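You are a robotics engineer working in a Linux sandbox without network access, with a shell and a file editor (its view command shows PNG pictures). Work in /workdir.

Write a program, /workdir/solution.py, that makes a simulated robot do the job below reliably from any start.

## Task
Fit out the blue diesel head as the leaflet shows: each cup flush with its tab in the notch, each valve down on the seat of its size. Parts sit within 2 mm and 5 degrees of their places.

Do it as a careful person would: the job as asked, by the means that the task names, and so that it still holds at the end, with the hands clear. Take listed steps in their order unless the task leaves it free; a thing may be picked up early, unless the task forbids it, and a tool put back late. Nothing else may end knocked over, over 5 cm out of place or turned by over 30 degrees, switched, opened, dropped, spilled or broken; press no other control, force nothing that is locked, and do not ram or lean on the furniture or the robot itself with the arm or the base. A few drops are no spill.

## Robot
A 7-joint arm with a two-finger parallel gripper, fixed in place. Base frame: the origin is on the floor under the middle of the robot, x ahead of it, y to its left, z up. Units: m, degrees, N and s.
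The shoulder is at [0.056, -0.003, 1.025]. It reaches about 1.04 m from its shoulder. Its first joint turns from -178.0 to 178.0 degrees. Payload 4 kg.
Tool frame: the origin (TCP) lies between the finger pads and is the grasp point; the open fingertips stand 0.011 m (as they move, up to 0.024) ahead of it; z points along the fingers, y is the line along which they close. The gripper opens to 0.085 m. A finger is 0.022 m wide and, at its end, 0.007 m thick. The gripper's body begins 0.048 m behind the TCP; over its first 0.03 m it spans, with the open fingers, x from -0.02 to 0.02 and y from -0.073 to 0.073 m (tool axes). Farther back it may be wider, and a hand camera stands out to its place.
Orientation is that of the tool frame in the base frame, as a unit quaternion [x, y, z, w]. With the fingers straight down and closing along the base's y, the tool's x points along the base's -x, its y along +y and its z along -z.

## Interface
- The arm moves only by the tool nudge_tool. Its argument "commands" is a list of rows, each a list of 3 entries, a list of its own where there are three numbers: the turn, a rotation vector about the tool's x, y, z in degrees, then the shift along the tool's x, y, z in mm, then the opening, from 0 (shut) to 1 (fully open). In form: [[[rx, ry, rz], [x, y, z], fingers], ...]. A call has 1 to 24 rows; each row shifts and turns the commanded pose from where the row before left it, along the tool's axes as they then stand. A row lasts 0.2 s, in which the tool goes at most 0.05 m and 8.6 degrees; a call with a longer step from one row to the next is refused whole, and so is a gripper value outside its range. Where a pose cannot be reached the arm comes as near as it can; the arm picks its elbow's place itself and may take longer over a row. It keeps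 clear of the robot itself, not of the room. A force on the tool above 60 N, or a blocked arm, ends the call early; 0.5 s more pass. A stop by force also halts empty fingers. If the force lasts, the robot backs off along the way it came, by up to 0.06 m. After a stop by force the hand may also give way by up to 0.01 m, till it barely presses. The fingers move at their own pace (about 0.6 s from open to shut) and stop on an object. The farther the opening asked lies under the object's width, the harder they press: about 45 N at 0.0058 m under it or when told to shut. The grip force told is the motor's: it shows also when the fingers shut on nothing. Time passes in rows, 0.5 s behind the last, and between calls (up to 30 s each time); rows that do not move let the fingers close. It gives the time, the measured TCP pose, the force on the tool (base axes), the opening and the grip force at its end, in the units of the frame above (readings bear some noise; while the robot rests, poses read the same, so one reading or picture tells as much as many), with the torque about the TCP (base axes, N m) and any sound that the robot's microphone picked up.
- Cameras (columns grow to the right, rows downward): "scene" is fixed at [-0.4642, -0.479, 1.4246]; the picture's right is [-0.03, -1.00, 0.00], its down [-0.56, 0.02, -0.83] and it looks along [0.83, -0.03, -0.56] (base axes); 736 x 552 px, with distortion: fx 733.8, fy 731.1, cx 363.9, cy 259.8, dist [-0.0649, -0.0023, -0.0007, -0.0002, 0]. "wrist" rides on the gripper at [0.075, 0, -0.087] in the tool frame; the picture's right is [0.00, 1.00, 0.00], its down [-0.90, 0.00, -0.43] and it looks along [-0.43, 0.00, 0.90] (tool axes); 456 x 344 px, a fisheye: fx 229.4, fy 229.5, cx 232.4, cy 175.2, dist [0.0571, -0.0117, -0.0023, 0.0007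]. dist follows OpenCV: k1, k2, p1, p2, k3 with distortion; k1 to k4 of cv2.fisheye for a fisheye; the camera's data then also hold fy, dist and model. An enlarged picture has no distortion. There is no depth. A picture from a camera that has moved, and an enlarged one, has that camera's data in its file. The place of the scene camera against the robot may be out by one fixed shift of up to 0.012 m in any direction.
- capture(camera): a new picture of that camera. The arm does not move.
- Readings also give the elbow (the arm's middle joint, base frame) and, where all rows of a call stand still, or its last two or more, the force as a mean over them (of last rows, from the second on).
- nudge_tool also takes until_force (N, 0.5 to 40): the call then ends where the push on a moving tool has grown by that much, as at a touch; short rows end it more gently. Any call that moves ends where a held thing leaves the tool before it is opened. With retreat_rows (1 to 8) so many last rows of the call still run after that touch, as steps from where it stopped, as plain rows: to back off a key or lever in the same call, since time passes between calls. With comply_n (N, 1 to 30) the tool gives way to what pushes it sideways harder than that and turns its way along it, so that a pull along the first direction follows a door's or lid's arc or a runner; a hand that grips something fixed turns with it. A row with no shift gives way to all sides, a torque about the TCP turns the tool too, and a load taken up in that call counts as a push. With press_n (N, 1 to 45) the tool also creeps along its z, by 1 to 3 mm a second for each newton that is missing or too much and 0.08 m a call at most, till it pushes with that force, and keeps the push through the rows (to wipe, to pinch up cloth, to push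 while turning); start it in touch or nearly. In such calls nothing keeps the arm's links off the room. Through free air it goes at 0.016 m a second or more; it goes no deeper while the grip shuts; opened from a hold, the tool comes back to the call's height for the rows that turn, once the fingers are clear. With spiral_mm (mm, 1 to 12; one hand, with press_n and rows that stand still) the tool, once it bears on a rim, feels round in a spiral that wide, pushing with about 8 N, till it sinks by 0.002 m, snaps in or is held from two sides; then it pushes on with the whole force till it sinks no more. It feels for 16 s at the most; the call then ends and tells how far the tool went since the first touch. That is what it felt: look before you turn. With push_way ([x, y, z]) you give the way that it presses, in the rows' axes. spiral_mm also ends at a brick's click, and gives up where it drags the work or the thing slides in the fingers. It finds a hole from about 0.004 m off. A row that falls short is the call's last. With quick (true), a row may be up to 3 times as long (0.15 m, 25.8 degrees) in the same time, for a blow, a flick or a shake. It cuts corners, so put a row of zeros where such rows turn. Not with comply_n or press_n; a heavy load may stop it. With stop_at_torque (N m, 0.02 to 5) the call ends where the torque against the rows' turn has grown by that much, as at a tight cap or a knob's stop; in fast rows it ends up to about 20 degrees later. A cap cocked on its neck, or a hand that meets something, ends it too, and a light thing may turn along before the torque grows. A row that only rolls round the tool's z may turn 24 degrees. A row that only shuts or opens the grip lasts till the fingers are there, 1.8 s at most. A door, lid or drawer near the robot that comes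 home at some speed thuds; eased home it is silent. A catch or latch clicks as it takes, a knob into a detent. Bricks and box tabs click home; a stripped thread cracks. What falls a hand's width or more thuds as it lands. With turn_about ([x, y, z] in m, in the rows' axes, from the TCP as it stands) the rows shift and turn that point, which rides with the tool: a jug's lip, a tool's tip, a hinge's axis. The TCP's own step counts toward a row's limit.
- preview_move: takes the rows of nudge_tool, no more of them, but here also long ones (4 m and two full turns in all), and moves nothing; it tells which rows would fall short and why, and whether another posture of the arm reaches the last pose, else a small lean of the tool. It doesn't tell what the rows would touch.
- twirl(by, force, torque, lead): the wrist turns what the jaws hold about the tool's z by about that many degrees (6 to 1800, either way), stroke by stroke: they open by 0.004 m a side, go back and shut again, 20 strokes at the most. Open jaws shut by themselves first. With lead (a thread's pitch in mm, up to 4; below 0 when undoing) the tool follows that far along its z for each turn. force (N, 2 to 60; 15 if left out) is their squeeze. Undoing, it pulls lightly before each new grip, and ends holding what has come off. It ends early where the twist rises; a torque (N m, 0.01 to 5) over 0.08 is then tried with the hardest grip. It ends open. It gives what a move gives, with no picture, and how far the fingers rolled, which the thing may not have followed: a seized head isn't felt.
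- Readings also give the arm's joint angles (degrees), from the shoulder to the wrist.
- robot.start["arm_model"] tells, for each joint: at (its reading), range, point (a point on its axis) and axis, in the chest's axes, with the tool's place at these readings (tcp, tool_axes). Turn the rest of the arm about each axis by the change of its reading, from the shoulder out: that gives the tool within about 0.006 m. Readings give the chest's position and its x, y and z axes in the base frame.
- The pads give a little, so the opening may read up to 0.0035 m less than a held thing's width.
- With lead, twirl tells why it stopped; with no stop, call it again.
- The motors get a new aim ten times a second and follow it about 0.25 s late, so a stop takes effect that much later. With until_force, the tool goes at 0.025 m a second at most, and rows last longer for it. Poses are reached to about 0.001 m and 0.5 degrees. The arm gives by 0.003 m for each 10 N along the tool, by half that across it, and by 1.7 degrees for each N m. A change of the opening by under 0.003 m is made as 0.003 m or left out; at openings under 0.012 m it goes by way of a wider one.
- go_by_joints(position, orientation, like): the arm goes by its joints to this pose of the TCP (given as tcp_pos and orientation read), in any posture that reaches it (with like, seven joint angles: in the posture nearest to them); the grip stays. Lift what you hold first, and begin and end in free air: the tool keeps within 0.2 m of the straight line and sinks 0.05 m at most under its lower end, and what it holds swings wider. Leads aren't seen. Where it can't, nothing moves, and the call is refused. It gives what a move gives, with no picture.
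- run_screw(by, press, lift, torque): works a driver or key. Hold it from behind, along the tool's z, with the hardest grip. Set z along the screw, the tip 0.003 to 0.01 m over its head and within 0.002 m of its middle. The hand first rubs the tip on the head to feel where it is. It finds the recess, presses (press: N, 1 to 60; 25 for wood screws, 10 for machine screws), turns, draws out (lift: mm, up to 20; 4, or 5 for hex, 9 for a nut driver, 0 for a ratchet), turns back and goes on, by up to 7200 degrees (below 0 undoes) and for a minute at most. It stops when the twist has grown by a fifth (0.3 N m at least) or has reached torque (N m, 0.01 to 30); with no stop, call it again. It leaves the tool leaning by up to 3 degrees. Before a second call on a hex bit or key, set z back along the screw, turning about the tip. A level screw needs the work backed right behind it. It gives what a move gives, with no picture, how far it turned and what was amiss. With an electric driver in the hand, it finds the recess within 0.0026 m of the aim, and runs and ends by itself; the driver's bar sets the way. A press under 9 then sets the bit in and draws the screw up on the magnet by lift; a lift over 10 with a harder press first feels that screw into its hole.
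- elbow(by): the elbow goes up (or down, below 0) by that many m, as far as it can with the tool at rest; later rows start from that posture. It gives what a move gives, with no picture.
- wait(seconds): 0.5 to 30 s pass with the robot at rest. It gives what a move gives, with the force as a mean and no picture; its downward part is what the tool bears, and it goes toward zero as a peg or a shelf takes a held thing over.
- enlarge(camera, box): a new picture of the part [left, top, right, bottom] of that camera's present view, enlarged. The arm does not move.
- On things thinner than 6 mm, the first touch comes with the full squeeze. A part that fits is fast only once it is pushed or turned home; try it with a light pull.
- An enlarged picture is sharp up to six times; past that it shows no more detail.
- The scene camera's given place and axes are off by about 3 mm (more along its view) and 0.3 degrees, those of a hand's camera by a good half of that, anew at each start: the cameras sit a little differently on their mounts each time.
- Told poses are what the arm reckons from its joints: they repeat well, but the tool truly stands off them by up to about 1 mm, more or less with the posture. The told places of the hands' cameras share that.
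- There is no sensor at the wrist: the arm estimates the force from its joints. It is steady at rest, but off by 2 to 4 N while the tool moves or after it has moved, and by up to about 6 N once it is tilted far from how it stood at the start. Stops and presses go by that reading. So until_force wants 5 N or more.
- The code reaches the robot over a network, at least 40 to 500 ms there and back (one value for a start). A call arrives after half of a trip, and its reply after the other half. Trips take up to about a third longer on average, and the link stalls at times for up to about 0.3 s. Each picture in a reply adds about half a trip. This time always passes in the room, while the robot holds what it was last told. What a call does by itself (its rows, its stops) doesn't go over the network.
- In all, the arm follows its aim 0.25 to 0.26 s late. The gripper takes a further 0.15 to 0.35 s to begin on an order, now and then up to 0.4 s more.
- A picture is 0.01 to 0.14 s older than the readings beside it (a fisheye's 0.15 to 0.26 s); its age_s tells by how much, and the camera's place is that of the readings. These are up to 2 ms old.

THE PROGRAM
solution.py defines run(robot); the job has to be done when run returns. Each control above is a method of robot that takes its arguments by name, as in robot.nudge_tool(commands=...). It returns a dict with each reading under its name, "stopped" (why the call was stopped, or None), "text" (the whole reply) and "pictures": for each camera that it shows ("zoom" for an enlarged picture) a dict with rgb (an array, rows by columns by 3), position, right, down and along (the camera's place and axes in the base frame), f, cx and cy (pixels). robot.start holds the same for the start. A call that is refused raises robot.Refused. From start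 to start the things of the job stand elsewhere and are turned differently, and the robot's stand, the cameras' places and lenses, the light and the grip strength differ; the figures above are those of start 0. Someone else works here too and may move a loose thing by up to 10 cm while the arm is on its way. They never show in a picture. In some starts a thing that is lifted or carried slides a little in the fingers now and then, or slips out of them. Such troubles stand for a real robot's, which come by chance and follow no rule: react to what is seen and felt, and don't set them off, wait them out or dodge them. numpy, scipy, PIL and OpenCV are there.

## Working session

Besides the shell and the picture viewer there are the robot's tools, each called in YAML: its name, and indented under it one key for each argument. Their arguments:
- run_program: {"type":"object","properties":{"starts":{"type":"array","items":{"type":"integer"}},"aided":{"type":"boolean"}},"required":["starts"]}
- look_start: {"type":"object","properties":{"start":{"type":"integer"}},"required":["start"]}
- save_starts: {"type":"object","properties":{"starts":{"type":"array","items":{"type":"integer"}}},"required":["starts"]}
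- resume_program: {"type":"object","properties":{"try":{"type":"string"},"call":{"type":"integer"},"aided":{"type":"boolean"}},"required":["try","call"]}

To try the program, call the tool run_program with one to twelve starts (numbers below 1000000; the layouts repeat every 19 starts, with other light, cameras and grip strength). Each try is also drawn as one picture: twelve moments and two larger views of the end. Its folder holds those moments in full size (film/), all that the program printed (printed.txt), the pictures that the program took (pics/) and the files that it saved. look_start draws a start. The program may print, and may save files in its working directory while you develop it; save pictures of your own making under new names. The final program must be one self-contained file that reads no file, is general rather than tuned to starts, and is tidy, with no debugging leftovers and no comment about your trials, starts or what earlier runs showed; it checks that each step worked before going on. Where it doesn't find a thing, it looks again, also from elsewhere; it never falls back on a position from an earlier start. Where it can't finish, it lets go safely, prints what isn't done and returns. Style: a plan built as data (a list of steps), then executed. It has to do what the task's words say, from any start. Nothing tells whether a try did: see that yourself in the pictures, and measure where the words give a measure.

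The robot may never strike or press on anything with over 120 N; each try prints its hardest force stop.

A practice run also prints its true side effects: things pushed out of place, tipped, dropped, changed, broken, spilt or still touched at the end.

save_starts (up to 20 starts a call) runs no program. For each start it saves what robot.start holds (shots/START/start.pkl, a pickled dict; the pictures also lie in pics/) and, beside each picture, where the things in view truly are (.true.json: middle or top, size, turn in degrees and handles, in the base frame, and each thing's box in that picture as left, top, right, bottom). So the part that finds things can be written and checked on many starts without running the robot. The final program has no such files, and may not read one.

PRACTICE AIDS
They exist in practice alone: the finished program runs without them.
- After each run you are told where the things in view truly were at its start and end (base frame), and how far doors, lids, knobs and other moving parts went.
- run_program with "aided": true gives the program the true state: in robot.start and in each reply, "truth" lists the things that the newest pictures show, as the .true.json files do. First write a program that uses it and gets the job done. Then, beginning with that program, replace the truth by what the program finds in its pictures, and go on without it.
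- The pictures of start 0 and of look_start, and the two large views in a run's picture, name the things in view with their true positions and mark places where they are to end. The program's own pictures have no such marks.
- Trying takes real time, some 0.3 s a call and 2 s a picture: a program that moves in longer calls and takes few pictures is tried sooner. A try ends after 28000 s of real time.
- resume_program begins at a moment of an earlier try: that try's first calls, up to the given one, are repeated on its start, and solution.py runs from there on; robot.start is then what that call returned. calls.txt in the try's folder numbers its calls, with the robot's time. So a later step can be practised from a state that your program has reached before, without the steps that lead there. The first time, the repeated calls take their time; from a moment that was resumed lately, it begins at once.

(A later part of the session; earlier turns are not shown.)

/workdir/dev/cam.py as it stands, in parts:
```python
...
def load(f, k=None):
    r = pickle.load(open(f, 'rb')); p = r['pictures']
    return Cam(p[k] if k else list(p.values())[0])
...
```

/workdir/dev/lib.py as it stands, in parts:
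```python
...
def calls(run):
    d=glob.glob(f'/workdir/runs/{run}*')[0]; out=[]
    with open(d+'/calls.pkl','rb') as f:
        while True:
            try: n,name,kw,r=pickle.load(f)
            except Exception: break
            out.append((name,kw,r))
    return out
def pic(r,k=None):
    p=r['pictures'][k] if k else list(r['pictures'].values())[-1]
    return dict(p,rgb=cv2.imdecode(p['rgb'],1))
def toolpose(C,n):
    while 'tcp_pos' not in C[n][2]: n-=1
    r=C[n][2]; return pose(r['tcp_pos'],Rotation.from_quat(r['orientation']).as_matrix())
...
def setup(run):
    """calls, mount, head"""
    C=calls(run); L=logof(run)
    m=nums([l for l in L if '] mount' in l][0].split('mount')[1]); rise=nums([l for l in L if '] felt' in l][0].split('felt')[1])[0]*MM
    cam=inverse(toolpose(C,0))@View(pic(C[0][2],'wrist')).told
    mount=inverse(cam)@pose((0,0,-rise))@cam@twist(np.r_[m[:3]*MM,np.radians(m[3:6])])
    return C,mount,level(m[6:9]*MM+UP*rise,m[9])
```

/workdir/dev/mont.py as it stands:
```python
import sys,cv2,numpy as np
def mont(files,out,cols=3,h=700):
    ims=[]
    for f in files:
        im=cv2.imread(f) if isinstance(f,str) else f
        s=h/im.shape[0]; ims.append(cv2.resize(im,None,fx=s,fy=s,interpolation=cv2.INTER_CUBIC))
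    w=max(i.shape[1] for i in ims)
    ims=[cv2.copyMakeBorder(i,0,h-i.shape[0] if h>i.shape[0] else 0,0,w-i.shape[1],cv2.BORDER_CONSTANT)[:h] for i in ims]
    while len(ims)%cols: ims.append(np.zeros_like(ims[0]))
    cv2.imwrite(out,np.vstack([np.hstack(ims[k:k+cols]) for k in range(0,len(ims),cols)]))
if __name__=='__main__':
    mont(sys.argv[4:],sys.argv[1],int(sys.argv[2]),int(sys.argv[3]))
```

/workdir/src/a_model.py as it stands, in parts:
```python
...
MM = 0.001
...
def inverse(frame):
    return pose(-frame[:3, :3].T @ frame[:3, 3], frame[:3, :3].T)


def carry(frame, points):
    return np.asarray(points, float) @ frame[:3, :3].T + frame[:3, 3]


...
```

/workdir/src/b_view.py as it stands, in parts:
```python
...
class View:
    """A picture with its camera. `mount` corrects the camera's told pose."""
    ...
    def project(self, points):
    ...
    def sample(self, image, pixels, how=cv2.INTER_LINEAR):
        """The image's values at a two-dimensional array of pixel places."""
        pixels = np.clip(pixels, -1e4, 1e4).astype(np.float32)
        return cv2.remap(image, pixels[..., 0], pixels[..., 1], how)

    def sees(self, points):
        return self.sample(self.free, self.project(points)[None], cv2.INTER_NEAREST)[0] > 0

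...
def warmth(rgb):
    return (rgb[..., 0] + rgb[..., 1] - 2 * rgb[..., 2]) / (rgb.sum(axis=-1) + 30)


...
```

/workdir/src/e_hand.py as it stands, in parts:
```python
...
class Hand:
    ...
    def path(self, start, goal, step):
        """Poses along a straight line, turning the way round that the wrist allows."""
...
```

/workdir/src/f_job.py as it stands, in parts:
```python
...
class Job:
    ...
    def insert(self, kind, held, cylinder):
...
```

```bash
cd /workdir/dev && cat > slips.py <<'E'
from lib import *
import os
for d in sorted(sum([glob.glob(f'/workdir/runs/{a}*') for a in sys.argv[1:]],[])):
    run=os.path.basename(d)
    C=[]
    with open(d+'/calls.pkl','rb') as f:
        while True:
            try: n,name,kw,r=pickle.load(f)
            except Exception: break
            r.pop('pictures',None); C.append((name,kw,r))
    out=[];cur=None
    for n,(name,kw,r) in enumerate(C):
        if name!='nudge_tool': continue
        op=kw['commands'][-1][2]; T=toolpose(C,n)
        ts=[t for t in r.get('truth') or [] if ('cup' in t['name'] or t['name'].endswith('valve'))]
        if op==0 and cur is None and r['width']>0.02 and ts:
            t=min(ts,key=lambda t:np.linalg.norm(np.r_[t['centre'][:2],t['foot_top_z'][1]]-T[:3,3]))
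            cur=dict(name=t['name'][:5],dz=T[2,3]-t['foot_top_z'][1],t0=r['time_s'],ev=[],k=0,ff=r['finger_force']); continue
        if cur is not None:
            if op>0: out.append(cur); cur=None; continue
            cur['k']+=1
            if 'left the' in (r.get('stopped') or ''): cur['ev'].append('OUT call%d %s'%(cur['k'],r['stopped'][11:17])); out.append(cur); cur=None; continue
            if not ts or cur['k']>3: continue
            t=min(ts,key=lambda t:np.linalg.norm(np.r_[t['centre'][:2],t['foot_top_z'][1]]-T[:3,3]))
            dz=T[2,3]-t['foot_top_z'][1]
            if abs(dz-cur['dz'])>0.0022: cur['ev'].append('slid %.0f call%d'%((dz-cur['dz'])*1000,cur['k'])); cur['dz']=dz
    print(run,'F%.0f'%(out[0]['ff'] if out else 0),' | '.join(c['name'][0]+(':'+','.join(c['ev']) if c['ev'] else '') for c in out))
E
python3 slips.py 006 007 008 009 010 013 014 015
```

```text
006_start0 F45 p | p | l:OUT call1 row 6:
007_start0 F45 l | s | l | s | l | s | l | s | l | s
007_start1 F23 l | s | l | s | l | s | l | s | l | s
008_start0 F45 p:OUT call2 row 5:
008_start1 F22 p | p | p | l | l | l
008_start2 F43 p | p | p
009_start1 F23 l | s | l | s
009_start3 F0 
010_start1 F22 p | p | p | l | l | l | s | s | s
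010_start3 F39 p | p | p | l | l | l | s | s | s
013_start0 F44 p | p | p | p | l | l | l | s | s | s
013_start2 F43 p | p | p | l | l | l | s | s | s
013_start4 F45 p | p | p | l | l | l | s | s | s
013_start5 F19 p | p | p | l | l | l | s | s | s
013_start6 F32 p | p | p | l | l | l | s | s | s
013_start7 F40 p | p | p | l | l | l | s:slid 10 call1,slid 2 call2 | s | s:OUT call1 row 6:
014_start10 F20 p
014_start11 F39 p
014_start12 F38 p:OUT call2 row 6: | p
014_start13 F25 p | p | p | l | l | l | s | s | s
014_start14 F23 p
014_start15 F34 p:OUT call2 row 7: | p
014_start16 F28 p
014_start17 F25 p:OUT call2 row 12 | p
014_start18 F28 p
014_start19 F24 p | p | p | p | l | l | l | s | s | s
014_start8 F41 p | p:slid 3 call2 | p | l | l | l | s | s | s:slid 7 call2
014_start9 F44 p | p | p | l | l | l | s | s | s
015_start12 F38 l | l | l | s | s | s
015_start15 F34 l | l | l | s | s | s
015_start17 F25 l:slid 5 call2 | l | l:OUT call1 row 5: | l | s | s | s
015_start20 F35 l | l | l | s | s | s
015_start21 F42 l:slid 3 call1 | l | l:slid 11 call1 | s | s | s:slid 12 call1
015_start22 F27 l | l | l | s | s | s
015_start23 F37 l | l:slid 13 call1 | l | s:slid 2 call2 | s | s:slid 8 call1
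015_start24 F31 l | l | l | s | s | s
015_start25 F26 l | l | l | s | s | s
015_start26 F37 l | l | l | s | s | s
```

```bash
cd /workdir/dev && cat > t40.py <<'E'
from lib import *
import os
ims=[]
for d in sorted(glob.glob('/workdir/runs/014*')+glob.glob('/workdir/runs/013*')):
    run=os.path.basename(d)
    C,mount,head=setup(run)
    n=[i for i,c in enumerate(C) if c[0]=='capture' and c[1]['camera']=='wrist'][1]
    v=View(pic(C[n][2]),mount)
    w=warmth(cv2.GaussianBlur(v.rgb,(0,0),0.8))
    g=np.stack(np.meshgrid(np.arange(-.2,.05,.005),np.arange(.09,.2,.005),[-.115]),-1).reshape(-1,3)
    P=carry(head,g); vals=v.sample(w,v.project(P)[None])[0][v.sees(P)]
    g=np.stack(np.meshgrid(np.arange(-.13,.13,.005),np.arange(.0,.055,.005),[0]),-1).reshape(-1,3)
    P=carry(head,g); dv=v.sample(w,v.project(P)[None])[0][v.sees(P)]
    b=np.median(vals); print(run,'bench',np.percentile(vals,[5,25,50,75]).round(2),'deck',np.percentile(dv,[25,50,75]).round(2))
    if len(ims)<12 and run.startswith('014'):
        im=np.clip(255*(v.rgb/255)**.8,0,255).astype(np.uint8)[:,:,::-1].copy()
        m=(w<b+0.09).astype(np.uint8); cs,_=cv2.findContours(m,cv2.RETR_LIST,cv2.CHAIN_APPROX_NONE); cv2.drawContours(im,cs,-1,(0,0,255),1)
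        m=(w>b+0.3).astype(np.uint8); cs,_=cv2.findContours(m,cv2.RETR_LIST,cv2.CHAIN_APPROX_NONE); cv2.drawContours(im,cs,-1,(0,255,0),1)
        ims.append(im)
mont(ims,'/workdir/pics/a.jpg',4,300)
E
python3 t40.py; grep -h '"leaflet"' -A0 /dev/null; python3 - <<'E'
import sys; sys.path.insert(0,'/workdir/dev')
from lib import *
C,mount,head=setup('014_start10')
seen={}
for c in C:
    for t in c[2].get('truth') or []: seen[t['name']+str(np.round(t['centre'][:2],1))]=t
for k,t in seen.items():
    if 'valve' not in k and 'cup' not in k or 'block' in k: print(t['name'],(carry(inverse(head),t['centre'])/MM).round(),t['size'],t['yaw'],t['tilt'],t['foot_top_z'])
print(C[0][2]['arm_model'])
E
```

```text
013_start0 bench [-0.13 -0.12 -0.11 -0.09] deck [0.02 0.02 0.03]
013_start2 bench [-0.16 -0.15 -0.14 -0.12] deck [0.02 0.02 0.03]
013_start4 bench [-0.16 -0.14 -0.12  0.04] deck [0.03 0.04 0.04]
013_start5 bench [-0.14 -0.12 -0.1   0.2 ] deck [0.03 0.04 0.05]
013_start6 bench [-0.19 -0.17 -0.16 -0.14] deck [-0.  0.  0.]
013_start7 bench [-0.15 -0.14 -0.13 -0.11] deck [0.04 0.04 0.06]
014_start10 bench [-0.14 -0.13 -0.1   0.06] deck [0.03 0.05 0.05]
014_start11 bench [-0.14 -0.12 -0.11 -0.08] deck [0.05 0.06 0.06]
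014_start12 bench [-0.1  -0.08 -0.07 -0.06] deck [0.05 0.06 0.07]
014_start13 bench [-0.14 -0.12 -0.11 -0.1 ] deck [0.04 0.04 0.05]
014_start14 bench [-0.14 -0.13 -0.11 -0.1 ] deck [0.03 0.04 0.05]
014_start15 bench [-0.18 -0.17 -0.15 -0.13] deck [-0.    0.    0.01]
014_start16 bench [-0.16 -0.15 -0.14 -0.13] deck [0.   0.   0.01]
014_start17 bench [-0.17 -0.16 -0.15 -0.14] deck [-0.01 -0.    0.  ]
014_start18 bench [-0.19 -0.18 -0.17 -0.15] deck [-0.01 -0.    0.  ]
014_start19 bench [-0.13 -0.11 -0.1  -0.09] deck [0.04 0.05 0.06]
014_start8 bench [-0.14 -0.12 -0.11 -0.1 ] deck [0.03 0.04 0.05]
014_start9 bench [-0.19 -0.18 -0.17 -0.14] deck [-0.  0.  0.]
leaflet [  -4. -180.   18.] [0.42, 0.193, 0.265] -133.0 0 [0.74, 1.005]
valve block [ 91. 143. -95.] [0.17, 0.096, 0.04] -144.0 0 [0.74, 0.78]
new gear [-381.  -17.  -77.] [0.036, 0.034, 0.056] -135.0 0 [0.75, 0.806]
screw block [-415.   63. -108.] [0.124, 0.04, 0.014] -135.0 0 [0.74, 0.754]
gear block [-414.  -17. -100.] [0.124, 0.056, 0.03] -135.0 0 [0.74, 0.77]
new gear [-448.  -17.  -77.] [0.036, 0.034, 0.056] -135.0 0 [0.75, 0.806]
stubby screwdriver [-415.  148.  -99.] [0.095, 0.036, 0.033] -127.0 0 [0.74, 0.773]
{'at': [-113.94, 13.05, 1.11, 93.07, -0.25, 73.91, -64.86], 'range': [[-175.0, 175.0], [-126.0, 126.0], [-175.0, 175.0], [2.0, 145.0], [-175.0, 175.0], [-117.0, 117.0], [-175.0, 175.0]], 'point': [[0.06, 0.0, -0.1284], [0.0551, 0.0022, 0.0], [0.03, -0.0386, 0.2049], [0.0165, -0.0847, 0.4099], [-0.0627, -0.2688, 0.352], [-0.1057, -0.361, 0.3226], [-0.1055, -0.361, 0.1551]], 'axis': [[0.0, 0.0, 1.0], [0.9139, -0.4058, 0.0], [0.0916, 0.2063, -0.9742], [0.9061, -0.423, -0.0044], [0.4075, 0.87, 0.2775], [0.9056, -0.4241, -0.0002], [0.0, -0.0004, 1.0]], 'slides': [False, False, False, False, False, False, False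], 'tcp': [-0.1055, -0.361, 0.0131], 'tool_axes': [[-1.0, -0.0008, 0.0], [-0.0008, 1.0, 0.0004], [0.0, 0.0004, -1.0]]}
```

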